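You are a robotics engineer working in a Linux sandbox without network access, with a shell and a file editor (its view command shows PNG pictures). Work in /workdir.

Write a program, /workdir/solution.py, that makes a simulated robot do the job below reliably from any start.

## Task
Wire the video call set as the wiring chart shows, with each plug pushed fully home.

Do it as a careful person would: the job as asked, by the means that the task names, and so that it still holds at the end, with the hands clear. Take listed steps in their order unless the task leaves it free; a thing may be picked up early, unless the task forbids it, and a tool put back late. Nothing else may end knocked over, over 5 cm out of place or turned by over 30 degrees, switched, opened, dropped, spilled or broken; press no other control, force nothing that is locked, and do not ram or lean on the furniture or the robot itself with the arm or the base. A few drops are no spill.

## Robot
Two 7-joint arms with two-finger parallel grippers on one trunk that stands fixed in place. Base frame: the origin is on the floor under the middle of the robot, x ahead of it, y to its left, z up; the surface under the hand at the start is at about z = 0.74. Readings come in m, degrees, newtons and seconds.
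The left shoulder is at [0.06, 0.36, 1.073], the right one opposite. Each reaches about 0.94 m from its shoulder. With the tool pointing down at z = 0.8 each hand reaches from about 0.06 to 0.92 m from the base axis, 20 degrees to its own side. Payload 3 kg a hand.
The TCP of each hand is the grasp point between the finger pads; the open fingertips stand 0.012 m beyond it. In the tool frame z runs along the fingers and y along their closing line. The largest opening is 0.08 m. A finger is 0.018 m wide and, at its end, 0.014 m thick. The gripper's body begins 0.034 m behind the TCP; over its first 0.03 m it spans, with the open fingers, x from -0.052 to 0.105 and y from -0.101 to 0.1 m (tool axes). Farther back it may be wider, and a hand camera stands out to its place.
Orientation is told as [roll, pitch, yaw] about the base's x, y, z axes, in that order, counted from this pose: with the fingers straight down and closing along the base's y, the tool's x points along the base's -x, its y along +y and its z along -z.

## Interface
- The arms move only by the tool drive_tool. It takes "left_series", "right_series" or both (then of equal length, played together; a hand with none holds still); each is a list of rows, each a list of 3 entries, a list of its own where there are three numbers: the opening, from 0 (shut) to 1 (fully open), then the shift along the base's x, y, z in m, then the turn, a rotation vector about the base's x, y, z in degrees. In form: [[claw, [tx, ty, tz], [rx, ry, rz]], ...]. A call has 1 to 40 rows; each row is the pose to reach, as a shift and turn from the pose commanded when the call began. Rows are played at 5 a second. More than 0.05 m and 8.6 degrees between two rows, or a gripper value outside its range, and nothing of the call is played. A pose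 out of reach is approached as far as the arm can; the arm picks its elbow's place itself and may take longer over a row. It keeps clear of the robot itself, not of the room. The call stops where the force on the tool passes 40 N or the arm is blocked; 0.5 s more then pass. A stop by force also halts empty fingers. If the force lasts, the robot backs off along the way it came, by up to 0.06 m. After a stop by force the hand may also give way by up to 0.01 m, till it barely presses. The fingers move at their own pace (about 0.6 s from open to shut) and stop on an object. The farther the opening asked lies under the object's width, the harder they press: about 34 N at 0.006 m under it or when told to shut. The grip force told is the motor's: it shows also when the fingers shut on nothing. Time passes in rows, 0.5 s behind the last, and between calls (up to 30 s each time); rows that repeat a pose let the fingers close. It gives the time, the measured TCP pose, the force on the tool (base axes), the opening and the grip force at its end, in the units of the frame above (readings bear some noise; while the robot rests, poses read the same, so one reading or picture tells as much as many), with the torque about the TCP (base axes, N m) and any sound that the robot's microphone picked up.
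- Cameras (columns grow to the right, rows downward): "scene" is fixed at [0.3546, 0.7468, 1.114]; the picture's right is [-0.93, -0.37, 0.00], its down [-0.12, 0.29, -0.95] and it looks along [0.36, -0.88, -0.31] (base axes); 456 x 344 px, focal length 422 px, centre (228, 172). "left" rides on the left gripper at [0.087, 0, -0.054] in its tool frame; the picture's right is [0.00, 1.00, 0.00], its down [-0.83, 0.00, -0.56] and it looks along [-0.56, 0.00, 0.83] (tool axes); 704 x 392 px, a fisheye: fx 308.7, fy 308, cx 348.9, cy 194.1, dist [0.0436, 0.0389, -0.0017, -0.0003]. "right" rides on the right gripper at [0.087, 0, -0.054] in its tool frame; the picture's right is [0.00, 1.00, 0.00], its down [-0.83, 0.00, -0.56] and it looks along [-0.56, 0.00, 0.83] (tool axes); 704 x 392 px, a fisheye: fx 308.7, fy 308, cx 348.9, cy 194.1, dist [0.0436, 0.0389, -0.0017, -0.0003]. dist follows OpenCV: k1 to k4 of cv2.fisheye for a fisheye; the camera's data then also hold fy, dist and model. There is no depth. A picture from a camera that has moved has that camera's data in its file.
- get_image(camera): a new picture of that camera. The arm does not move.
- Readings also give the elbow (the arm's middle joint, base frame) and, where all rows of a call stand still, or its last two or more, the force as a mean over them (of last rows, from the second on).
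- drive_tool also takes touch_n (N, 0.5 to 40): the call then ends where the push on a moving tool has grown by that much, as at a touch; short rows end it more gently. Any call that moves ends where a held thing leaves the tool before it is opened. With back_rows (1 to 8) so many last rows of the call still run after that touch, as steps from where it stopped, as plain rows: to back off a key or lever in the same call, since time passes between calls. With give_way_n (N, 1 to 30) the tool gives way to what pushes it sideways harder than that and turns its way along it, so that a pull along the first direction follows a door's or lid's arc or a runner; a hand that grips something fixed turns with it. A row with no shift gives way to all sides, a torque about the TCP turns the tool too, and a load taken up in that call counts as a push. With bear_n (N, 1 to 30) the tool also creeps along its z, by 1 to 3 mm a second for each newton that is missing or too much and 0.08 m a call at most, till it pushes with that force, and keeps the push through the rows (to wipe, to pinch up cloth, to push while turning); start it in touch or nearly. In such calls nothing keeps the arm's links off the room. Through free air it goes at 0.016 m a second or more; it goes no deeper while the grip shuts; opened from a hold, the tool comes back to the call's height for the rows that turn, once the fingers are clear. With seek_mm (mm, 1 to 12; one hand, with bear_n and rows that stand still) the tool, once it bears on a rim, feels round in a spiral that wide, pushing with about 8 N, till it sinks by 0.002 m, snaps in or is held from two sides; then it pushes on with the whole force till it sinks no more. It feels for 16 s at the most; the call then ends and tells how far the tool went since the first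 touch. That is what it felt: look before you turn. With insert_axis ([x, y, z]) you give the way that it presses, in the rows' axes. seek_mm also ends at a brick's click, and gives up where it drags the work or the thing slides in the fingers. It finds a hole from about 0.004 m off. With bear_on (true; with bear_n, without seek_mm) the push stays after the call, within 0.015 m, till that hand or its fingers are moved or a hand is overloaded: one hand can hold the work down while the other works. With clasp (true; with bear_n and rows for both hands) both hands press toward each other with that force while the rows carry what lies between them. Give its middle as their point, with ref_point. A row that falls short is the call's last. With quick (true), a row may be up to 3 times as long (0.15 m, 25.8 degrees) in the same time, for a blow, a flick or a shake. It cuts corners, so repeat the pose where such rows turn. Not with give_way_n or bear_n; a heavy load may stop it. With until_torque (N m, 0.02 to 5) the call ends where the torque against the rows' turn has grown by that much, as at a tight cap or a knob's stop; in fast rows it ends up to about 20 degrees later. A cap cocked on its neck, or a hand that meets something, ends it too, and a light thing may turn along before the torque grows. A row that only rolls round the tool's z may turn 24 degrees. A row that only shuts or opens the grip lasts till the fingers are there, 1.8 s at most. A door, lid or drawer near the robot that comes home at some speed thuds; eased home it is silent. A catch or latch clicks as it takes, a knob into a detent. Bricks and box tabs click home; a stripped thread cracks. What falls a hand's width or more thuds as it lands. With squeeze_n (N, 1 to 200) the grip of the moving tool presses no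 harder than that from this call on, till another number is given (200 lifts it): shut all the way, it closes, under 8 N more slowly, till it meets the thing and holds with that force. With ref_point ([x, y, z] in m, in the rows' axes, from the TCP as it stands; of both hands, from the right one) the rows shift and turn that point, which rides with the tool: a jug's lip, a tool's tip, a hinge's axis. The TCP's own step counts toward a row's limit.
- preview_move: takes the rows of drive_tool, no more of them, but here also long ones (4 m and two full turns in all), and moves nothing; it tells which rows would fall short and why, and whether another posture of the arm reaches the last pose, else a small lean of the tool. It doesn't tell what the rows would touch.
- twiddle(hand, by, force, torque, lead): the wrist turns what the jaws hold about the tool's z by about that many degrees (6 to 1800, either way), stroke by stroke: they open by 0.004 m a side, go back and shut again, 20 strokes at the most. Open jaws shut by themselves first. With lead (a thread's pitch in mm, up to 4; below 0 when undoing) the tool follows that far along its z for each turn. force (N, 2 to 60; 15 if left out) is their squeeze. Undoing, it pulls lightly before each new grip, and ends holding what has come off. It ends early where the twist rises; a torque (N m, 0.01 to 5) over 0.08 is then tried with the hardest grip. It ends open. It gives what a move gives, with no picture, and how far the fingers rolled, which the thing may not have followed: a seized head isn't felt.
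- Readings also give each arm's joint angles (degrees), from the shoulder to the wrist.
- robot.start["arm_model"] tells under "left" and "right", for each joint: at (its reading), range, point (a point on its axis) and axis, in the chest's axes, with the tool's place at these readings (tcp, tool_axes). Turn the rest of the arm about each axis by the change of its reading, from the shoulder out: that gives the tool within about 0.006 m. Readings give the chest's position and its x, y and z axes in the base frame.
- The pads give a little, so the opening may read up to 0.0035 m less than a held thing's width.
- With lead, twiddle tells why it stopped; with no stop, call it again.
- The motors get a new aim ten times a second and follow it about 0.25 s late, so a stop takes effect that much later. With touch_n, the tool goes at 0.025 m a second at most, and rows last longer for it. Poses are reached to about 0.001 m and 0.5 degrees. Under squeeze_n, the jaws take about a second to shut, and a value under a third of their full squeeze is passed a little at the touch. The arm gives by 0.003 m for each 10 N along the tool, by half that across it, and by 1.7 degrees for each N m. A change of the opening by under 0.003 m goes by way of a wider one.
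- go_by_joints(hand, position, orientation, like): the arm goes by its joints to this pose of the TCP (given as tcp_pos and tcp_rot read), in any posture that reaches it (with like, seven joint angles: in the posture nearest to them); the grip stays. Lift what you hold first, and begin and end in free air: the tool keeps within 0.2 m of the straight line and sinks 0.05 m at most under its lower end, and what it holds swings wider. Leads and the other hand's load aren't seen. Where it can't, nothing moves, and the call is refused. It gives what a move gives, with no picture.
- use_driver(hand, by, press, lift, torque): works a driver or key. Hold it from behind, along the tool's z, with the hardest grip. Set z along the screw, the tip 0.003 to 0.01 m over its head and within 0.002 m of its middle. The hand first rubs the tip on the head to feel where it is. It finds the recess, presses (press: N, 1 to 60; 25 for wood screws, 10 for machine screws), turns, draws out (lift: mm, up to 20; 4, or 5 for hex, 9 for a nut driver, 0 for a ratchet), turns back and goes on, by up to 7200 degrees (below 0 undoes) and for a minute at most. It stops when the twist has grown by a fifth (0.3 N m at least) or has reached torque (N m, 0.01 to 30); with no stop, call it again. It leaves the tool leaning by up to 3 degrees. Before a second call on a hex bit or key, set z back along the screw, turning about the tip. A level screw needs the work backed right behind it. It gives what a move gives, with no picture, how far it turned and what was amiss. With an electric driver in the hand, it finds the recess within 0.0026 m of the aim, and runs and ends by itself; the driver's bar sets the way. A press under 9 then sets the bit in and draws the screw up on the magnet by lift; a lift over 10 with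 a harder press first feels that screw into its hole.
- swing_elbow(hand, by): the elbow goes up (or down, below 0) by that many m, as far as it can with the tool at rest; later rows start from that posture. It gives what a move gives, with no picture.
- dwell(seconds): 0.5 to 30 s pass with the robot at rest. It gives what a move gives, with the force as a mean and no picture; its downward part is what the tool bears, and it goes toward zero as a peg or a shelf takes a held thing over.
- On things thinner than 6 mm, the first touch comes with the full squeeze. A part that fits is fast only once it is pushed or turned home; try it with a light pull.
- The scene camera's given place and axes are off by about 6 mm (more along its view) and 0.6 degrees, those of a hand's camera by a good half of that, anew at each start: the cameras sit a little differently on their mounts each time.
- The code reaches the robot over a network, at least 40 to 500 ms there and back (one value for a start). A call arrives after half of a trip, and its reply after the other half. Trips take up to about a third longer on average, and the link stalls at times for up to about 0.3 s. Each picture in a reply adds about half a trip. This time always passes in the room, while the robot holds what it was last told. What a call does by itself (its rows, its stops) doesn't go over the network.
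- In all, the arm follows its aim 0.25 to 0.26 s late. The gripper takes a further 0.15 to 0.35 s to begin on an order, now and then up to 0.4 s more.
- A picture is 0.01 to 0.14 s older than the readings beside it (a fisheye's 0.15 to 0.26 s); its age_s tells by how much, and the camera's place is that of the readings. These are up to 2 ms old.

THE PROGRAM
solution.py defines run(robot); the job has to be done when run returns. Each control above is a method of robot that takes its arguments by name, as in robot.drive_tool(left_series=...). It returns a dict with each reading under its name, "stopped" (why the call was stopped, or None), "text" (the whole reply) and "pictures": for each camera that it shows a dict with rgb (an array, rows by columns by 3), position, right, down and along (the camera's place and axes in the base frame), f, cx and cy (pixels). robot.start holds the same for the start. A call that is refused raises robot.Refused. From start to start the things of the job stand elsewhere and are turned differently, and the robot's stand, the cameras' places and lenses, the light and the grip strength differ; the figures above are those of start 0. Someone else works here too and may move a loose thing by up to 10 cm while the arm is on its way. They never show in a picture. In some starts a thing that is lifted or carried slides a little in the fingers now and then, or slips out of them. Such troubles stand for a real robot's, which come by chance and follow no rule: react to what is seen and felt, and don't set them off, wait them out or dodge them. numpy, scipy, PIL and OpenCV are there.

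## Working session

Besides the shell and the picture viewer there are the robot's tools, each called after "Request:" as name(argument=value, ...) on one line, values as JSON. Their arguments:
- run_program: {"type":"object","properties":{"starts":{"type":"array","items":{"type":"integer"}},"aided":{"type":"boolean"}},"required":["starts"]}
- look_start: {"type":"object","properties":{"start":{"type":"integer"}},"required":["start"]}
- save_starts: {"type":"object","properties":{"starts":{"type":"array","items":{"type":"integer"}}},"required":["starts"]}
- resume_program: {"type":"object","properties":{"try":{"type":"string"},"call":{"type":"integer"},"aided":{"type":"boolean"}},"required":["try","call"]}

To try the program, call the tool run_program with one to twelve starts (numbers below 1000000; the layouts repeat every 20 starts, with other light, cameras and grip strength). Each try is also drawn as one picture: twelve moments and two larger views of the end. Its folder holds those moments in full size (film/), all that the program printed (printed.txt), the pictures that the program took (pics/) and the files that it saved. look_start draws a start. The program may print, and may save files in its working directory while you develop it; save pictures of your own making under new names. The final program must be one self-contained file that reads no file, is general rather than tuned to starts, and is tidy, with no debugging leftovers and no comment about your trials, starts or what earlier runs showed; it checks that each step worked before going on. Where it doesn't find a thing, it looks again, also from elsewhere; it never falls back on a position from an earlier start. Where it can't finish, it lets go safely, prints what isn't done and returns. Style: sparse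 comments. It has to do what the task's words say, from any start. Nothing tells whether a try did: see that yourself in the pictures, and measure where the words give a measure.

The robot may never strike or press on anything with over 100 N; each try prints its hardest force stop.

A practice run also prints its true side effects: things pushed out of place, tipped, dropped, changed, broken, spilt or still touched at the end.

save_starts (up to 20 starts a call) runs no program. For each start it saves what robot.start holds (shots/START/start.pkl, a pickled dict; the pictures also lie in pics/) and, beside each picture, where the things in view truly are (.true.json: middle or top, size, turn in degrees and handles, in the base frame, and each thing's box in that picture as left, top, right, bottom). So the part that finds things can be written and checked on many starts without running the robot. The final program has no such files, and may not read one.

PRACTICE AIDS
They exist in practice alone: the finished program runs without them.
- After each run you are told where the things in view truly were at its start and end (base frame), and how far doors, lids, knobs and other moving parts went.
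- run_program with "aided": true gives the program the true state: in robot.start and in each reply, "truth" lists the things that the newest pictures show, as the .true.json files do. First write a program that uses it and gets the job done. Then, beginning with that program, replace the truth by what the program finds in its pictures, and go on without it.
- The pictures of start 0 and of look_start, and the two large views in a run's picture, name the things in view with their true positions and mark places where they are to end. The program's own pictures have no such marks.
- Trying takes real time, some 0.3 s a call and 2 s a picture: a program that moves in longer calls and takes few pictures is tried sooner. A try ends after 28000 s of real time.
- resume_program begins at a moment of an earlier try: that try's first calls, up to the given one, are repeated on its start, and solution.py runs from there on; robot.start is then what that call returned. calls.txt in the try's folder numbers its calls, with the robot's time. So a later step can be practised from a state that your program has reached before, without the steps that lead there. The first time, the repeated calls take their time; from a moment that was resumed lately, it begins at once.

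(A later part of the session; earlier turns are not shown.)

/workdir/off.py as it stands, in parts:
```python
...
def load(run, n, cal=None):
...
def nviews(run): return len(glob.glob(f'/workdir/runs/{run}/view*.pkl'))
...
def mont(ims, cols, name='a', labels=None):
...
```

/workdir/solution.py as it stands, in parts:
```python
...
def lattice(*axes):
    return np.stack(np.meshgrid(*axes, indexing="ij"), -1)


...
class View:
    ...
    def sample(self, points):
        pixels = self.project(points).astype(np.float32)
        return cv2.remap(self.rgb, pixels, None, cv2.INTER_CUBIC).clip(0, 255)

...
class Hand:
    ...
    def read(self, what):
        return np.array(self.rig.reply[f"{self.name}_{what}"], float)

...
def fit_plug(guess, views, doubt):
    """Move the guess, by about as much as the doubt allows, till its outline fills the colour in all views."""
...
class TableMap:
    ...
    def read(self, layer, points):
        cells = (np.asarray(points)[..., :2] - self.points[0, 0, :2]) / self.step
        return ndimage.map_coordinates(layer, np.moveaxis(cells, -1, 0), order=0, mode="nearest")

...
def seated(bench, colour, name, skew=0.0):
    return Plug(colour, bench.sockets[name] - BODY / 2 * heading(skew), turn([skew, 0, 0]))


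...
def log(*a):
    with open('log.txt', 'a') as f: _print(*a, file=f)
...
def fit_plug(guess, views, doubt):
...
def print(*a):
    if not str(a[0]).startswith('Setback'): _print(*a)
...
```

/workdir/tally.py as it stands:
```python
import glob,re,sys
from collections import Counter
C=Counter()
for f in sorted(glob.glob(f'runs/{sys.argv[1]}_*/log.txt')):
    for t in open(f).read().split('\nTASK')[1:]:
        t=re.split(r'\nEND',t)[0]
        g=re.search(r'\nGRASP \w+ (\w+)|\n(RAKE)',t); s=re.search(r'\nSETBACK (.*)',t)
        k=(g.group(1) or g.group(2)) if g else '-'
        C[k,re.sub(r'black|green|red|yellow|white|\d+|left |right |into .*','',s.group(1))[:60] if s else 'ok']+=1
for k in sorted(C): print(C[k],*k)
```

Request:
run_program(starts=[40,42,44,45,49,51,53,54,55,56,43,50])

```text
start 40: the program ran to its end; ended at 1253 s after 636 calls; force stops 1, the hardest at 40 N; side effects: none; picture: runs/023_start40/film.png
truly, at the start (base frame, m): black lead middle [0.739, 0.013, 0.743]; black plug middle [0.766, -0.246, 0.746], turned -174.0 degrees; black plug middle [0.713, 0.274, 0.746], turned 6.0 degrees; green lead middle [0.614, 0.022, 0.743]; green plug middle [0.609, -0.242, 0.746], turned 178.0 degrees; green plug middle [0.619, 0.286, 0.746], turned -1.0 degrees; red lead middle [0.677, -0.024, 0.743]; red plug middle [0.676, 0.238, 0.746], turned 0.0 degrees; red plug middle [0.677, -0.285, 0.746], turned -180.0 degrees; yellow lead middle [0.553, -0.117, 0.743]; yellow plug middle [0.586, 0.143, 0.746], turned -8.0 degrees; yellow plug middle [0.533, -0.38, 0.746], turned 177.0 degrees; white lead middle [0.547, 0.009, 0.744]; white plug middle [0.542, 0.266, 0.746], turned -1.0 degrees; white plug middle [0.643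, -0.218, 0.747], turned -132.0 degrees
truly, at the end (base frame, m): black lead middle [0.653, 0.24, 0.75]; black plug middle [0.78, 0.118, 0.766], turned -90.0 degrees; black plug middle [0.781, 0.365, 0.766], turned -90.0 degrees; green lead middle [0.657, 0.172, 0.752]; green plug middle [0.783, 0.044, 0.766], turned -90.0 degrees; green plug middle [0.783, 0.247, 0.766], turned -90.0 degrees; red lead middle [0.659, -0.141, 0.751]; red plug middle [0.78, -0.028, 0.766], turned -90.0 degrees; red plug middle [0.78, -0.185, 0.766], turned -90.0 degrees; yellow lead middle [0.654, -0.182, 0.753]; yellow plug middle [0.782, -0.064, 0.766], turned -90.0 degrees; yellow plug middle [0.782, -0.269, 0.766], turned -90.0 degrees; white lead middle [0.66, -0.248, 0.756]; white plug middle [0.781, -0.1, 0.767], turned 91.0 degrees; white plug middle [0.781, -0.395, 0.766], turned 90.0 degrees
All five leads are wired as the chart shows.

start 42: the program ran to its end; ended at 946 s after 466 calls; force stops 0; side effects: none; picture: runs/023_start42/film.png
truly, at the start (base frame, m): black lead middle [0.733, 0.067, 0.743]; black plug middle [0.727, -0.194, 0.746], turned 179.0 degrees; black plug middle [0.738, 0.329, 0.746], turned -1.0 degrees; green lead middle [0.689, 0.197, 0.743]; green plug middle [0.641, -0.062, 0.746], turned 169.0 degrees; green plug middle [0.738, 0.456, 0.746], turned -11.0 degrees; red lead middle [0.684, -0.14, 0.743]; red plug middle [0.699, 0.121, 0.746], turned -3.0 degrees; red plug middle [0.669, -0.401, 0.746], turned 177.0 degrees; yellow lead middle [0.616, -0.107, 0.743]; yellow plug middle [0.598, 0.155, 0.746], turned 4.0 degrees; yellow plug middle [0.634, -0.37, 0.746], turned -176.0 degrees; white lead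 middle [0.522, 0.003, 0.743]; white plug middle [0.531, 0.265, 0.746], turned -2.0 degrees; white plug middle [0.513, -0.259, 0.746], turned 178.0 degrees
truly, at the end (base frame, m): black lead middle [0.653, 0.238, 0.75]; black plug middle [0.78, 0.118, 0.767], turned -90.0 degrees; black plug middle [0.78, 0.365, 0.766], turned -90.0 degrees; green lead middle [0.657, 0.172, 0.752]; green plug middle [0.783, 0.044, 0.766], turned -90.0 degrees; green plug middle [0.783, 0.247, 0.766], turned -90.0 degrees; red lead middle [0.664, -0.14, 0.754]; red plug middle [0.781, -0.028, 0.766], turned -90.0 degrees; red plug middle [0.78, -0.185, 0.766], turned -90.0 degrees; yellow lead middle [0.66, -0.174, 0.753]; yellow plug middle [0.782, -0.064, 0.766], turned -90.0 degrees; yellow plug middle [0.783, -0.269, 0.766], turned -90.0 degrees; white lead middle [0.661, -0.247, 0.75]; white plug middle [0.781, -0.1, 0.766], turned -90.0 degrees; white plug middle [0.781, -0.395, 0.766], turned -90.0 degrees
All five leads are wired as the chart shows.

start 44: the program ran to its end; ended at 1214 s after 622 calls; force stops 0; side effects: none; picture: runs/023_start44/film.png
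truly, at the start (base frame, m): black lead middle [0.712, 0.124, 0.743]; black plug middle [0.708, -0.137, 0.746], turned 180.0 degrees; black plug middle [0.715, 0.386, 0.746], turned -1.0 degrees; green lead middle [0.66, 0.048, 0.743]; green plug middle [0.704, -0.209, 0.746], turned -162.0 degrees; green plug middle [0.649, 0.311, 0.746], turned 5.0 degrees; red lead middle [0.671, -0.068, 0.744]; red plug middle [0.616, 0.188, 0.746], turned 10.0 degrees; red plug middle [0.725, -0.323, 0.746], turned -167.0 degrees; yellow lead middle [0.6, -0.204, 0.744]; yellow plug middle [0.508, 0.038, 0.747], turned 28.0 degrees; yellow plug middle [0.618, -0.462, 0.746], turned 177.0 degrees; white lead middle [0.578, -0.124, 0.743]; white plug middle [0.578, 0.138, 0.746], turned 0.0 degrees; white plug middle [0.58, -0.386, 0.746], turned -180.0 degrees
truly, at the end (base frame, m): black lead middle [0.603, 0.239, 0.751]; black plug middle [0.73, 0.118, 0.767], turned -90.0 degrees; black plug middle [0.73, 0.365, 0.766], turned -90.0 degrees; green lead middle [0.62, 0.189, 0.753]; green plug middle [0.733, 0.044, 0.766], turned 90.0 degrees; green plug middle [0.733, 0.247, 0.766], turned 90.0 degrees; red lead middle [0.614, -0.141, 0.752]; red plug middle [0.73, -0.028, 0.766], turned -90.0 degrees; red plug middle [0.73, -0.185, 0.766], turned -90.0 degrees; yellow lead middle [0.612, -0.179, 0.751]; yellow plug middle [0.732, -0.064, 0.766], turned -90.0 degrees; yellow plug middle [0.732, -0.269, 0.766], turned -90.0 degrees; white lead middle [0.611, -0.245, 0.752]; white plug middle [0.731, -0.1, 0.766], turned -90.0 degrees; white plug middle [0.731, -0.395, 0.766], turned -90.0 degrees
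All five leads are wired as the chart shows.

start 45: the program ran to its end; ended at 1236 s after 569 calls; force stops 0; side effects: none; picture: runs/023_start45/film.png
truly, at the start (base frame, m): black lead middle [0.71, 0.012, 0.743]; black plug middle [0.768, -0.231, 0.75], turned -144.0 degrees; black plug middle [0.702, 0.27, 0.746], turned 9.0 degrees; green lead middle [0.729, 0.161, 0.743]; green plug middle [0.754, -0.102, 0.746], turned -175.0 degrees; green plug middle [0.706, 0.424, 0.746], turned 5.0 degrees; red lead middle [0.737, -0.167, 0.745]; red plug middle [0.663, 0.078, 0.746], turned 25.0 degrees; red plug middle [0.752, -0.423, 0.746], turned -174.0 degrees; yellow lead middle [0.699, -0.229, 0.744]; yellow plug middle [0.76, 0.027, 0.747], turned -17.0 degrees; yellow plug middle [0.638, -0.485, 0.746], turned 167.0 degrees; white lead middle [0.526, -0.109, 0.743]; white plug middle [0.52, 0.152, 0.746], turned 1.0 degrees; white plug middle [0.531, -0.371, 0.746], turned -179.0 degrees
truly, at the end (base frame, m): black lead middle [0.657, 0.181, 0.75]; black plug middle [0.78, 0.068, 0.766], turned -90.0 degrees; black plug middle [0.781, 0.315, 0.766], turned -90.0 degrees; green lead middle [0.669, 0.133, 0.752]; green plug middle [0.783, -0.006, 0.766], turned -90.0 degrees; green plug middle [0.783, 0.197, 0.766], turned -90.0 degrees; red lead middle [0.673, -0.209, 0.754]; red plug middle [0.78, -0.078, 0.766], turned -90.0 degrees; red plug middle [0.78, -0.235, 0.766], turned -90.0 degrees; yellow lead middle [0.655, -0.213, 0.751]; yellow plug middle [0.782, -0.114, 0.766], turned -90.0 degrees; yellow plug middle [0.782, -0.319, 0.766], turned -90.0 degrees; white lead middle [0.66, -0.302, 0.753]; white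 plug middle [0.781, -0.15, 0.766], turned -90.0 degrees; white plug middle [0.781, -0.445, 0.767], turned -90.0 degrees
All five leads are wired as the chart shows.

start 49: the program ran to its end; ended at 1389 s after 704 calls; force stops 2, the hardest at 40 N; side effects: none; picture: runs/023_start49/film.png
truly, at the start (base frame, m): black lead middle [0.659, 0.025, 0.744]; black plug middle [0.682, -0.233, 0.746], turned -172.0 degrees; black plug middle [0.641, 0.284, 0.746], turned 3.0 degrees; green lead middle [0.583, 0.084, 0.743]; green plug middle [0.585, -0.18, 0.746], turned -179.0 degrees; green plug middle [0.58, 0.348, 0.746], turned 1.0 degrees; red lead middle [0.669, -0.021, 0.745]; red plug middle [0.707, 0.236, 0.746], turned -10.0 degrees; red plug middle [0.619, -0.276, 0.746], turned 161.0 degrees; yellow lead middle [0.562, -0.18, 0.743]; yellow plug middle [0.52, 0.08, 0.746], turned 9.0 degrees; yellow plug middle [0.604, -0.44, 0.746], turned -171.0 degrees; white lead middle [0.477, -0.025, 0.743]; white plug middle [0.485, 0.236, 0.746], turned -2.0 degrees; white plug middle [0.468, -0.287, 0.746], turned 178.0 degrees
truly, at the end (base frame, m): black lead middle [0.615, 0.215, 0.748]; black plug middle [0.73, 0.118, 0.766], turned -90.0 degrees; black plug middle [0.73, 0.365, 0.766], turned -90.0 degrees; green lead middle [0.607, 0.171, 0.751]; green plug middle [0.733, 0.044, 0.766], turned -90.0 degrees; green plug middle [0.733, 0.247, 0.766], turned -90.0 degrees; red lead middle [0.604, -0.136, 0.751]; red plug middle [0.73, -0.028, 0.766], turned -90.0 degrees; red plug middle [0.73, -0.185, 0.766], turned -90.0 degrees; yellow lead middle [0.606, -0.175, 0.754]; yellow plug middle [0.732, -0.064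, 0.766], turned -90.0 degrees; yellow plug middle [0.732, -0.269, 0.766], turned -90.0 degrees; white lead middle [0.61, -0.246, 0.753]; white plug middle [0.731, -0.1, 0.767], turned -90.0 degrees; white plug middle [0.731, -0.395, 0.766], turned -91.0 degrees
All five leads are wired as the chart shows.

start 51: the program ran to its end; ended at 1025 s after 507 calls; force stops 0; side effects: none; picture: runs/023_start51/film.png
truly, at the start (base frame, m): black lead middle [0.726, 0.055, 0.743]; black plug middle [0.703, -0.205, 0.746], turned 175.0 degrees; black plug middle [0.748, 0.316, 0.746], turned -4.0 degrees; green lead middle [0.702, 0.153, 0.743]; green plug middle [0.656, -0.105, 0.746], turned 165.0 degrees; green plug middle [0.714, 0.415, 0.746], turned 1.0 degrees; red lead middle [0.654, -0.05, 0.743]; red plug middle [0.668, 0.207, 0.746], turned -13.0 degrees; red plug middle [0.66, -0.309, 0.746], turned 175.0 degrees; yellow lead middle [0.556, -0.023, 0.743]; yellow plug middle [0.527, 0.238, 0.746], turned 8.0 degrees; yellow plug middle [0.585, -0.285, 0.746], turned -173.0 degrees; white lead middle [0.533, -0.147, 0.743]; white plug middle [0.515, 0.113, 0.746], turned -1.0 degrees; white plug middle [0.551, -0.407, 0.746], turned -178.0 degrees
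truly, at the end (base frame, m): black lead middle [0.653, 0.238, 0.75]; black plug middle [0.78, 0.118, 0.766], turned -90.0 degrees; black plug middle [0.78, 0.365, 0.766], turned -90.0 degrees; green lead middle [0.665, 0.179, 0.753]; green plug middle [0.783, 0.044, 0.766], turned -90.0 degrees; green plug middle [0.783, 0.247, 0.766], turned -90.0 degrees; red lead middle [0.661, -0.142, 0.752]; red plug middle [0.78, -0.028, 0.766], turned -90.0 degrees; red plug middle [0.78, -0.185, 0.766], turned -89.0 degrees; yellow lead middle [0.653, -0.179, 0.75]; yellow plug middle [0.782, -0.064, 0.766], turned -90.0 degrees; yellow plug middle [0.782, -0.269, 0.766], turned -90.0 degrees; white lead middle [0.66, -0.244, 0.753]; white plug middle [0.781, -0.1, 0.766], turned -90.0 degrees; white plug middle [0.781, -0.395, 0.766], turned -90.0 degrees
All five leads are wired as the chart shows.

start 53: the program ran to its end; ended at 1001 s after 493 calls; force stops 1, the hardest at 40 N; side effects: none; picture: runs/023_start53/film.png
truly, at the start (base frame, m): black lead middle [0.649, 0.011, 0.743]; black plug middle [0.664, -0.25, 0.746], turned -177.0 degrees; black plug middle [0.634, 0.272, 0.746], turned 3.0 degrees; green lead middle [0.56, 0.105, 0.743]; green plug middle [0.585, -0.157, 0.746], turned -175.0 degrees; green plug middle [0.535, 0.368, 0.746], turned 5.0 degrees; red lead middle [0.617, -0.078, 0.743]; red plug middle [0.623, 0.183, 0.746], turned -1.0 degrees; red plug middle [0.611, -0.34, 0.746], turned 179.0 degrees; yellow lead middle [0.561, -0.202, 0.743]; yellow plug middle [0.533, 0.06, 0.746], turned 6.0 degrees; yellow plug middle [0.589, -0.464, 0.746], turned -174.0 degrees; white lead middle [0.484, -0.04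, 0.743]; white plug middle [0.494, 0.222, 0.746], turned -2.0 degrees; white plug middle [0.473, -0.301, 0.746], turned 178.0 degrees
truly, at the end (base frame, m): black lead middle [0.603, 0.19, 0.75]; black plug middle [0.73, 0.068, 0.766], turned -90.0 degrees; black plug middle [0.73, 0.315, 0.766], turned -90.0 degrees; green lead middle [0.606, 0.119, 0.752]; green plug middle [0.733, -0.006, 0.766], turned -90.0 degrees; green plug middle [0.733, 0.197, 0.766], turned -90.0 degrees; red lead middle [0.613, -0.195, 0.753]; red plug middle [0.73, -0.078, 0.766], turned -90.0 degrees; red plug middle [0.73, -0.235, 0.766], turned -90.0 degrees; yellow lead middle [0.605, -0.229, 0.75]; yellow plug middle [0.732, -0.114, 0.766], turned -89.0 degrees; yellow plug middle [0.732, -0.319, 0.766], turned -90.0 degrees; white lead middle [0.611, -0.296, 0.753]; white plug middle [0.731, -0.15, 0.767], turned -90.0 degrees; white plug middle [0.731, -0.445, 0.766], turned -90.0 degrees
All five leads are wired as the chart shows.

start 54: the program ran to its end; ended at 979 s after 490 calls; force stops 0; side effects: none; picture: runs/023_start54/film.png
truly, at the start (base frame, m): black lead middle [0.726, -0.03, 0.743]; black plug middle [0.715, -0.291, 0.746], turned 178.0 degrees; black plug middle [0.737, 0.231, 0.746], turned -2.0 degrees; green lead middle [0.66, 0.094, 0.743]; green plug middle [0.635, -0.169, 0.746], turned 174.0 degrees; green plug middle [0.686, 0.357, 0.746], turned -6.0 degrees; red lead middle [0.686, -0.101, 0.743]; red plug middle [0.687, 0.16, 0.746], turned 0.0 degrees; red plug middle [0.685, -0.363, 0.746], turned 180.0 degrees; yellow lead middle [0.587, -0.226, 0.743]; yellow plug middle [0.595, 0.037, 0.746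], turned -2.0 degrees; yellow plug middle [0.579, -0.49, 0.746], turned 178.0 degrees; white lead middle [0.563, 0.033, 0.743]; white plug middle [0.585, 0.294, 0.746], turned -5.0 degrees; white plug middle [0.541, -0.228, 0.746], turned 175.0 degrees
truly, at the end (base frame, m): black lead middle [0.653, 0.19, 0.751]; black plug middle [0.78, 0.068, 0.766], turned -90.0 degrees; black plug middle [0.78, 0.315, 0.766], turned -90.0 degrees; green lead middle [0.657, 0.12, 0.752]; green plug middle [0.783, -0.006, 0.766], turned -90.0 degrees; green plug middle [0.783, 0.197, 0.766], turned -90.0 degrees; red lead middle [0.653, -0.169, 0.751]; red plug middle [0.78, -0.078, 0.766], turned -90.0 degrees; red plug middle [0.78, -0.235, 0.766], turned -89.0 degrees; yellow lead middle [0.655, -0.231, 0.752]; yellow plug middle [0.782, -0.114, 0.766], turned -89.0 degrees; yellow plug middle [0.782, -0.319, 0.766], turned -90.0 degrees; white lead middle [0.66, -0.297, 0.754]; white plug middle [0.781, -0.15, 0.767], turned -89.0 degrees; white plug middle [0.781, -0.445, 0.767], turned -90.0 degrees
All five leads are wired as the chart shows.

start 55: the program ran to its end; ended at 1212 s after 628 calls; force stops 0; side effects: none; picture: runs/023_start55/film.png
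truly, at the start (base frame, m): black lead middle [0.643, 0.08, 0.743]; black plug middle [0.62, -0.18, 0.746], turned 172.0 degrees; black plug middle [0.654, 0.342, 0.746], turned -2.0 degrees; green lead middle [0.516, 0.158, 0.743]; green plug middle [0.532, -0.105, 0.746], turned -175.0 degrees; green plug middle [0.501, 0.421, 0.746], turned 2.0 degrees; red lead middle [0.648, -0.072, 0.743]; red plug middle [0.67, 0.188, 0.746], turned -5.0 degrees; red plug middle [0.625, -0.334, 0.746], turned 173.0 degrees; yellow lead middle [0.493, 0.018, 0.743]; yellow plug middle [0.476, 0.28, 0.746], turned 10.0 degrees; yellow plug middle [0.491, -0.245, 0.746], turned 180.0 degrees; white lead middle [0.467, 0.006, 0.744]; white plug middle [0.429, 0.255, 0.746], turned -5.0 degrees; white plug middle [0.537, -0.242, 0.746], turned -171.0 degrees
truly, at the end (base frame, m): black lead middle [0.557, 0.323, 0.751]; black plug middle [0.681, 0.218, 0.766], turned -90.0 degrees; black plug middle [0.68, 0.465, 0.766], turned -90.0 degrees; green lead middle [0.561, 0.28, 0.752]; green plug middle [0.683, 0.144, 0.766], turned -90.0 degrees; green plug middle [0.683, 0.347, 0.766], turned -90.0 degrees; red lead middle [0.568, -0.056, 0.753]; red plug middle [0.68, 0.072, 0.766], turned -90.0 degrees; red plug middle [0.68, -0.085, 0.766], turned -90.0 degrees; yellow lead middle [0.56, -0.073, 0.752]; yellow plug middle [0.682, 0.036, 0.766], turned -90.0 degrees; yellow plug middle [0.682, -0.169, 0.766], turned -90.0 degrees; white lead middle [0.561, -0.145, 0.752]; white plug middle [0.681, 0.0, 0.765], turned -91.0 degrees; white plug middle [0.681, -0.295, 0.766], turned -89.0 degrees
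All five leads are wired as the chart shows.

start 56: the program ran to its end; ended at 1033 s after 500 calls; force stops 0; side effects: none; picture: runs/023_start56/film.png
truly, at the start (base frame, m): black lead middle [0.728, 0.034, 0.743]; black plug middle [0.72, -0.227, 0.746], turned 178.0 degrees; black plug middle [0.736, 0.295, 0.746], turned -2.0 degrees; green lead middle [0.605, 0.043, 0.743]; green plug middle [0.637, -0.218, 0.746], turned -171.0 degrees; green plug middle [0.556, 0.3, 0.746], turned 10.0 degrees; red lead middle [0.699, -0.232, 0.743]; red plug middle [0.679, 0.029, 0.746], turned 4.0 degrees; red plug middle [0.718, -0.493, 0.746], turned -176.0 degrees; yellow lead middle [0.564, -0.175, 0.743]; yellow plug middle [0.596, 0.084, 0.747], turned -16.0 degrees; yellow plug middle [0.551, -0.437, 0.746], turned 174.0 degrees; white lead middle [0.586, 0.023, 0.745]; white plug middle [0.614, 0.282, 0.746], turned -3.0 degrees; white plug middle [0.548, -0.236, 0.747], turned 169.0 degrees
truly, at the end (base frame, m): black lead middle [0.653, 0.184, 0.75]; black plug middle [0.78, 0.068, 0.766], turned -90.0 degrees; black plug middle [0.78, 0.315, 0.766], turned -90.0 degrees; green lead middle [0.661, 0.125, 0.752]; green plug middle [0.783, -0.006, 0.766], turned -90.0 degrees; green plug middle [0.783, 0.197, 0.765], turned -90.0 degrees; red lead middle [0.687, -0.216, 0.755]; red plug middle [0.78, -0.078, 0.766], turned -90.0 degrees; red plug middle [0.78, -0.235, 0.767], turned -90.0 degrees; yellow lead middle [0.666, -0.245, 0.754]; yellow plug middle [0.782, -0.114, 0.766], turned -90.0 degrees; yellow plug middle [0.782, -0.319, 0.766], turned -91.0 degrees; white lead middle [0.661, -0.288, 0.754]; white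 plug middle [0.781, -0.15, 0.766], turned -90.0 degrees; white plug middle [0.781, -0.445, 0.766], turned -90.0 degrees
All five leads are wired as the chart shows.

start 43: the program ran to its end; ended at 1711 s after 727 calls; force stops 0; side effects: none; picture: runs/023_start43/film.png
truly, at the start (base frame, m): black lead middle [0.668, 0.253, 0.743]; black plug middle [0.648, -0.007, 0.746], turned 171.0 degrees; black plug middle [0.678, 0.515, 0.746], turned -2.0 degrees; green lead middle [0.631, 0.155, 0.743]; green plug middle [0.692, -0.102, 0.746], turned -168.0 degrees; green plug middle [0.57, 0.412, 0.746], turned 13.0 degrees; red lead middle [0.676, -0.011, 0.743]; red plug middle [0.714, 0.247, 0.746], turned -9.0 degrees; red plug middle [0.633, -0.27, 0.746], turned 171.0 degrees; yellow lead middle [0.516, 0.067, 0.743]; yellow plug middle [0.525, 0.33, 0.746], turned -2.0 degrees; yellow plug middle [0.507, -0.196, 0.746], turned 178.0 degrees; white lead middle [0.575, -0.038, 0.743]; white plug middle [0.577, 0.224, 0.746], turned 0.0 degrees; white plug middle [0.573, -0.3, 0.746], turned 180.0 degrees; wiring chart middle [0.988, 0.054, 0.896], turned -81.0 degrees
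truly, at the end (base frame, m): black lead middle [0.603, 0.335, 0.75]; black plug middle [0.73, 0.218, 0.766], turned -90.0 degrees; black plug middle [0.73, 0.465, 0.766], turned -90.0 degrees; green lead middle [0.657, 0.247, 0.782]; green plug middle [0.733, 0.144, 0.766], turned 90.0 degrees; green plug middle [0.733, 0.347, 0.766], turned -90.0 degrees; red lead middle [0.606, -0.033, 0.752]; red plug middle [0.73, 0.072, 0.766], turned -90.0 degrees; red plug middle [0.73, -0.085, 0.765], turned -90.0 degrees; yellow lead middle [0.604, -0.075, 0.75]; yellow plug middle [0.733, 0.036, 0.766], turned -90.0 degrees; yellow plug middle [0.733, -0.169, 0.766], turned -90.0 degrees; white lead middle [0.611, -0.147, 0.752]; white plug middle [0.731, 0.0, 0.766], turned -90.0 degrees; white plug middle [0.731, -0.295, 0.767], turned -90.0 degrees
All five leads are wired as the chart shows.

start 50: the program ran to its end; ended at 1204 s after 553 calls; force stops 1, the hardest at 40 N; side effects: none; picture: runs/023_start50/film.png
truly, at the start (base frame, m): black lead middle [0.658, 0.075, 0.743]; black plug middle [0.671, -0.186, 0.746], turned -177.0 degrees; black plug middle [0.644, 0.337, 0.746], turned 3.0 degrees; green lead middle [0.596, -0.06, 0.743]; green plug middle [0.55, -0.319, 0.746], turned 165.0 degrees; green plug middle [0.618, 0.203, 0.746], turned -7.0 degrees; red lead middle [0.712, -0.192, 0.743]; red plug middle [0.717, 0.069, 0.746], turned -1.0 degrees; red plug middle [0.706, -0.454, 0.746], turned 179.0 degrees; yellow lead middle [0.597, -0.237, 0.744]; yellow plug middle [0.538, 0.016, 0.746], turned 7.0 degrees; yellow plug middle [0.636, -0.493, 0.746], turned 180.0 degrees; white lead middle [0.509, -0.025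, 0.743]; white plug middle [0.551, 0.233, 0.746], turned -9.0 degrees; white plug middle [0.466, -0.284, 0.746], turned 171.0 degrees
truly, at the end (base frame, m): black lead middle [0.603, 0.182, 0.75]; black plug middle [0.73, 0.068, 0.766], turned -90.0 degrees; black plug middle [0.73, 0.315, 0.766], turned -90.0 degrees; green lead middle [0.603, 0.111, 0.752]; green plug middle [0.733, -0.006, 0.766], turned -90.0 degrees; green plug middle [0.733, 0.197, 0.766], turned -90.0 degrees; red lead middle [0.625, -0.209, 0.756]; red plug middle [0.73, -0.078, 0.766], turned -90.0 degrees; red plug middle [0.73, -0.235, 0.766], turned -90.0 degrees; yellow lead middle [0.609, -0.23, 0.751]; yellow plug middle [0.732, -0.114, 0.766], turned -90.0 degrees; yellow plug middle [0.732, -0.319, 0.766], turned -90.0 degrees; white lead middle [0.637, -0.286, 0.762]; white plug middle [0.73, -0.15, 0.767], turned 68.0 degrees; white plug middle [0.731, -0.445, 0.766], turned -90.0 degrees
All five leads are wired as the chart shows.
```

```bash
cd /workdir; cp solution.py sol_v5.py; cp -r src src_v5; python3 -c "
from off import *
import re
L=open('runs/023_start50/log.txt').read()
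N=nviews('023_start50'); ims=[];lab=[]
for n in (N-4,N-3):
    v=load('023_start50',n); ims.append(v.sample(lattice(np.arange(.02,-.09,-.0003),np.arange(-0.02,-.15,-.0003),[.026])[:,:,0])); lab.append(n)
    h=seated(v.bench,'white','hub DC'); p=fit_plug(h,[v],[0.006,0.001,0.0003,3,1,1]); print(n,(p.place-h.place)*1e3,p.yaw,p.score)
v=load('023_start42',nviews('023_start42')-3); ims.append(v.sample(lattice(np.arange(.02,-.09,-.0003),np.arange(-0.02,-.15,-.0003),[.026])[:,:,0])); lab.append('start42')
mont(ims,3,labels=lab)"; grep "^PUSH hub DC" runs/023_*/log.txt | cut -c10-90; python3 tally.py 023; grep -c "EVENT.*pop" runs/023_*/log.txt | cut -c10-| tr '\n' ' '; grep -c thud runs/023_*/log.txt | cut -c10-| tr '\n' ' '
```

```text
100 [ 6.585  -1.1506  0.1618] 2.7330653941628733 0.8691860654117544
101 [13.7225 -1.678   0.281 ] 2.8700171117605606 0.8105486724233344
start40/log.txt:PUSH hub DC True [-2.  -0.3  0.5] None
start42/log.txt:PUSH hub DC True [-3.8  0.5 -0.5] None
start43/log.txt:PUSH hub DC True [-2.4  0.2  1.2] None
start43/log.txt:PUSH hub DC True [-1.2  0.1 -1.6] None
start44/log.txt:PUSH hub DC True [-2.2 -0.6  1.1] None
start45/log.txt:PUSH hub DC True [-2.3 -0.   0.2] None
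start49/log.txt:PUSH hub DC True [-1.4  0.2  1.5] None
start50/log.txt:PUSH hub DC True [-0.8 -0.4  2.7] None
start51/log.txt:PUSH hub DC True [-2.1 -0.1  1. ] None
start53/log.txt:PUSH hub DC True [-1.4 -0.   0.2] None
start54/log.txt:PUSH hub DC True [-1.1 -0.7  1.7] None
start55/log.txt:PUSH hub DC True [-2.3 -0.   0. ] None
start56/log.txt:PUSH hub DC True [-1.3 -0.1 -0.6] None
18 RAKE ok
26 body ok
3 body the fingers met something beside the  lead
20 cable ok
3 cable the fingers met something beside the  lead
127 inserting ok
3 inserting the fingers met something beside the  lead
start40/log.txt:1 start42/log.txt:0 start43/log.txt:1 start44/log.txt:2 start45/log.txt:0 start49/log.txt:3 start50/log.txt:0 start51/log.txt:1 start53/log.txt:2 start54/log.txt:2 start55/log.txt:0 start56/log.txt:0 start40/log.txt:0 start42/log.txt:0 start43/log.txt:0 start44/log.txt:0 start45/log.txt:0 start49/log.txt:0 start50/log.txt:0 start51/log.txt:0 start53/log.txt:0 start54/log.txt:0 start55/log.txt:0 start56/log.txt:0 
```

View /workdir/v/a.png

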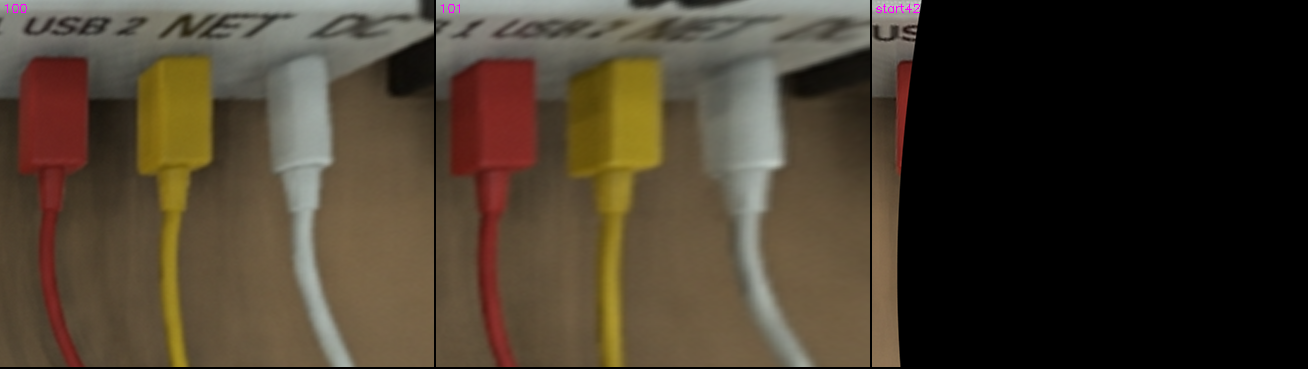

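View /workdir/runs/023_start50/film.png

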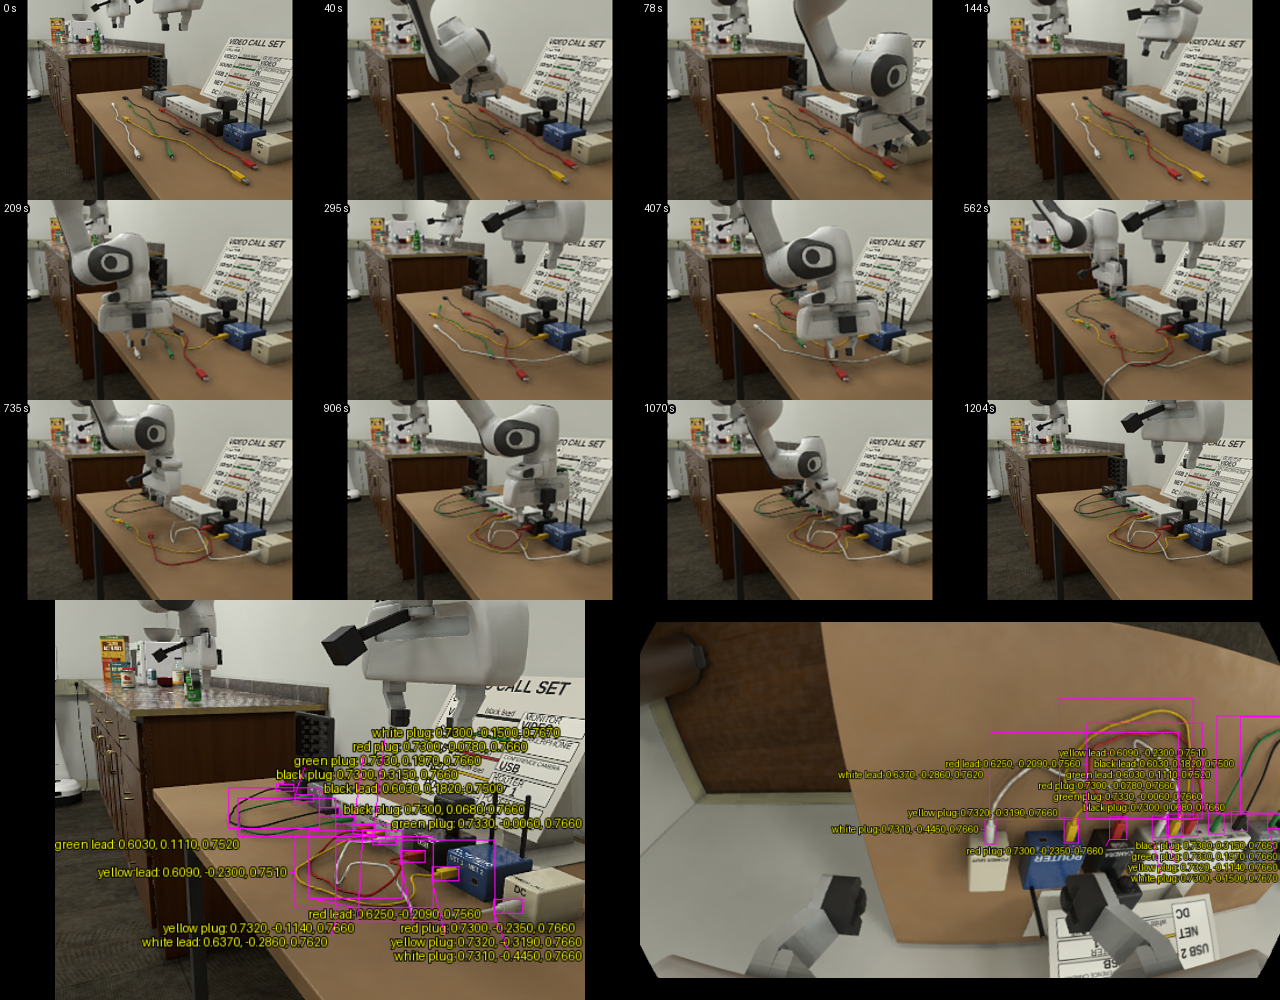

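```bash
cd /workdir && cat > ev.py <<'EOF'
import sys,re,glob
for f in sorted(glob.glob(f'runs/{sys.argv[1]}_*/log.txt')):
  L=open(f).read().split('\n'); ctx=''
  for i,l in enumerate(L):
    if l.startswith(('TASK','COMB','RAKE','GRASP','INSPECTED','PLUGGED','END','NOTE')): ctx=l[:28]
    if l.startswith('EVENT') and not L[i-2].startswith('EVENT'):
        m=re.search(r'\. \S+ (\w) \[(.*?)\] \[(.*?)\] err \[(.*?)\] F \[(.*?)\] gap (\S+)',L[i+1])
        print(f[9:16],l.split()[1],'pop' if 'pop' in l else 'thud' if 'thud' in l else 'force', '|',ctx,'|',m[1],[round(float(x)*1000) for x in m[2].split()],m[6])
EOF
python3 ev.py 023; python3 story.py $(ls runs | grep ^023) | grep -v -E "^[0-9]+ [a-z]{3} [a-z]{3} \S+ \S+ \S+ \|. inse \S+ \S+ IN( P)*$" | grep -v -E "^(16|20|21|24|25) Non"
```

```text
start40 191.4 force | GRASP left inserting cost 0. | l [-179, 273, 14] 0.0215
start40 437.3 pop | GRASP right body cost 2.86 [ | r [-184, -284, 45] 0.0113
start43 1088.5 pop | INSPECTED router NET 1 True  | r [-23, -193, 37] 0.0237
start44 440.9 pop | COMB t=417.1 view 57 ['left' | l [-93, 352, 14] 0.0015
start49 479.6 pop | COMB t=454.8 view 58 ['left' | l [-90, 353, 13] 0.0016
start49 545.9 force | GRASP right cable cost 5.52  | r [-126, -279, 13] 0.0137
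start49 688.1 pop | COMB t=666.1 view 79 ['right | r [-91, -310, 13] 0.0009
start49 747.7 force | RAKE right | r [-52, -226, 19] 0.0049
start50 531.1 force | GRASP right cable cost 3.62  | r [-285, -291, 13] 0.0133
start51 374.6 pop | COMB t=348.9 view 51 ['left' | l [-83, 299, 26] 0.0013
start53 288.4 pop | COMB t=265.2 view 41 ['left' | l [-91, 354, 14] 0.0014
start53 347.1 force | RAKE right | r [-43, -197, 27] 0.0034
start54 311.9 pop | COMB t=288.5 view 41 ['left' | l [-90, 354, 14] 0.0011
== 023_start40
30 spe gre -180,276 y90 s0.94 |l inse 0.4 !force g-1.5 IN
35 mon bla -85,268 y98 s0.96 |l body 3.6 X:fingers met something be
40 mon bla -85,267 y98 s0.97 |l body 5.1 X:fingers met something be
45 mon bla -85,268 y98 s0.96 |l body 6.6 X:fingers met something be
50 mon bla -85,268 y98 s0.97 RAKE
54 pow whi -247,258 y90 s0.92 RELAY |l body 2.1 g-1.0
59 mon bla -158,246 y120 s0.92 |l cabl 3.7 g-1.7
63 pow whi -133,-226 y-60 s0.68 |r body 2.8 g-1.7 !pop OUT:router NET 1
81 pow whi -168,-282 y-60 s0.93 |r body 2.4 g-1.3
86 pow whi -174,-351 y-60 s0.93 |r inse 0.4 g-1.3 IN COMB
108 hub yel -240,26 y90 s0.97 |r body 3.2 g-0.9
== 023_start42
26 spe gre -57,448 y82 s0.95 |l body 2.8 g-1.8
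41 cam red -132,-410 y-90 s0.99 |r inse 1.8 g-1.1 IN COMB COMB COMB
== 023_start43
28 Non red -34,135 y82 s0.98 RAKE
52 cam red -120,-370 y-75 s0.78 RAKE
56 cam red -126,-378 y-90 s0.80 |r cabl 3.9 g-1.6
60 cam red -224,-354 y-83 s0.98 |r inse 0.5 g-0.7 IN COMB COMB
69 hub bla -185,-24 y-83 s0.86 |l cabl 5.0 X:fingers met something be
73 hub bla -186,-26 y-83 s0.86 |l cabl 6.5 g-1.6
82 hub gre -329,228 y-171 s0.00 |l cabl 3.6 g-1.6
86 hub gre -327,369 y174 s0.00 |l cabl 3.6 g-1.4
90 hub gre -288,46 y180 s0.86 |l cabl 3.6 g-2.0
109 hub gre -148,154 y-165 s0.96 |l inse 1.1 g-1.4 IN P P !pop P P P P P P P P P P P P P P P P P P
== 023_start44
48 spe gre -96,304 y90 s0.96 RAKE
52 spe gre -115,305 y75 s0.95 |l inse 0.4 g-1.3 IN COMB !pop !pop OUT:camera USB
64 Non red -16,-217 y68 s0.97 RAKE
68 Non red -18,-236 y68 s0.98 RAKE
72 Non red -37,-229 y68 s0.99 |r body 3.1 g-1.0
92 hub gre -178,41 y-83 s0.96 |l cabl 3.6 g-1.5
101 hub whi -217,14 y75 s0.79 RAKE
105 hub whi -222,11 y75 s0.82 |r cabl 5.0 g-0.8
109 hub whi -254,-80 y75 s0.92 |r inse 1.4 X:fingers met something be
== 023_start45
46 cam red -114,-404 y-90 s0.83 |r cabl 3.8 g-1.4
50 cam red -175,-345 y-53 s0.98 |r body 2.8 g-0.8
55 cam red -258,-356 y-83 s0.97 |r inse 0.5 g-0.6 IN COMB COMB COMB
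66 hub bla -164,-62 y-98 s0.92 |l inse 1.6 X:fingers met something be
76 hub gre -142,87 y-53 s0.97 |r body 2.8 g-1.4
86 hub whi -206,-22 y105 s0.87 |r body 2.8 g-1.5
== 023_start49
41 mon bla -108,279 y90 s0.95 |l inse 1.5 X:fingers met something be
46 mon bla -108,279 y90 s0.95 |l body 3.2 g-1.2
51 mon bla -162,340 y75 s0.95 |l inse 0.4 g-0.9 IN COMB COMB !pop !pop OUT:camera USB
65 Non red -16,-224 y68 s0.99 |r cabl 5.5 !force g-1.4
74 hub bla -139,-50 y-68 s0.96 |l inse 0.4 g-1.0 IN COMB !pop OUT:camera USB
87 Non red -12,-226 y68 s0.96 RAKE !force
91 Non red -19,-220 y68 s0.99 |r cabl 5.5 g-1.4
95 cam red -130,-315 y15 s0.88 |r body 2.9 g-1.2
== 023_start50
35 spe gre -130,242 y90 s0.96 |l body 2.8 g-1.6
50 cam red -182,-407 y-98 s0.97 |r inse 0.5 g-0.9 IN COMB COMB
59 hub whi -327,-277 y159 s0.00 |r cabl 3.6 !force g-1.3
68 hub whi -327,-385 y-149 s0.00 |r cabl 3.6 g-1.3
72 hub whi -329,-194 y173 s0.00 |r cabl 3.6 g-0.9
== 023_start51
41 cam red -136,-320 y-90 s0.99 |r body 2.8 g-0.9
46 cam red -228,-322 y-90 s0.98 |r inse 0.5 g-0.9 IN COMB !pop OUT:camera USB
58 cam red -61,-162 y82 s0.99 RAKE
72 hub whi -278,-6 y98 s0.85 |r body 3.0 g-1.3
== 023_start53
36 spe gre -212,408 y98 s0.93 |l inse 0.4 g-1.3 IN COMB !pop !pop OUT:camera USB
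48 Non red -22,-196 y68 s0.99 RAKE !force
52 Non red -43,-195 y75 s0.99 RAKE
66 hub whi -260,-4 y98 s0.77 |r body 2.8 g-1.6 COMB
== 023_start54
36 spe gre -114,397 y90 s0.97 |l inse 0.4 g-1.1 IN COMB !pop !pop OUT:camera USB
48 cam red -85,-180 y105 s0.99 |r body 2.6 g-0.1
== 023_start55
45 cam red -59,-383 y-90 s0.99 |r body 3.0 g-0.7
55 mon bla -112,248 y0 s0.72 |l cabl 4.1 g-1.1
59 Non bla -48,-344 y-75 s0.97 |r body 2.9 g-0.7
64 mon bla -156,186 y82 s0.95 |l inse 1.1 g-0.9 IN COMB
71 hub gre -202,56 y-83 s0.99 |l cabl 3.8 g-0.5 COMB
77 hub bla -186,2 y-83 s0.88 |l cabl 4.0 g-1.3
== 023_start56
31 cam red -78,-454 y-83 s0.99 |r body 2.6 g-0.6
41 pow whi -245,-193 y-105 s0.93 |r inse 0.4 g-1.4 IN COMB COMB COMB
62 hub yel -200,30 y98 s0.98 |r cabl 4.6 g-1.0
71 hub yel -149,-82 y38 s0.96 |r cabl 3.8 g-0.6
75 hub yel -203,-116 y30 s0.96 |r cabl 3.9 g-1.3
```

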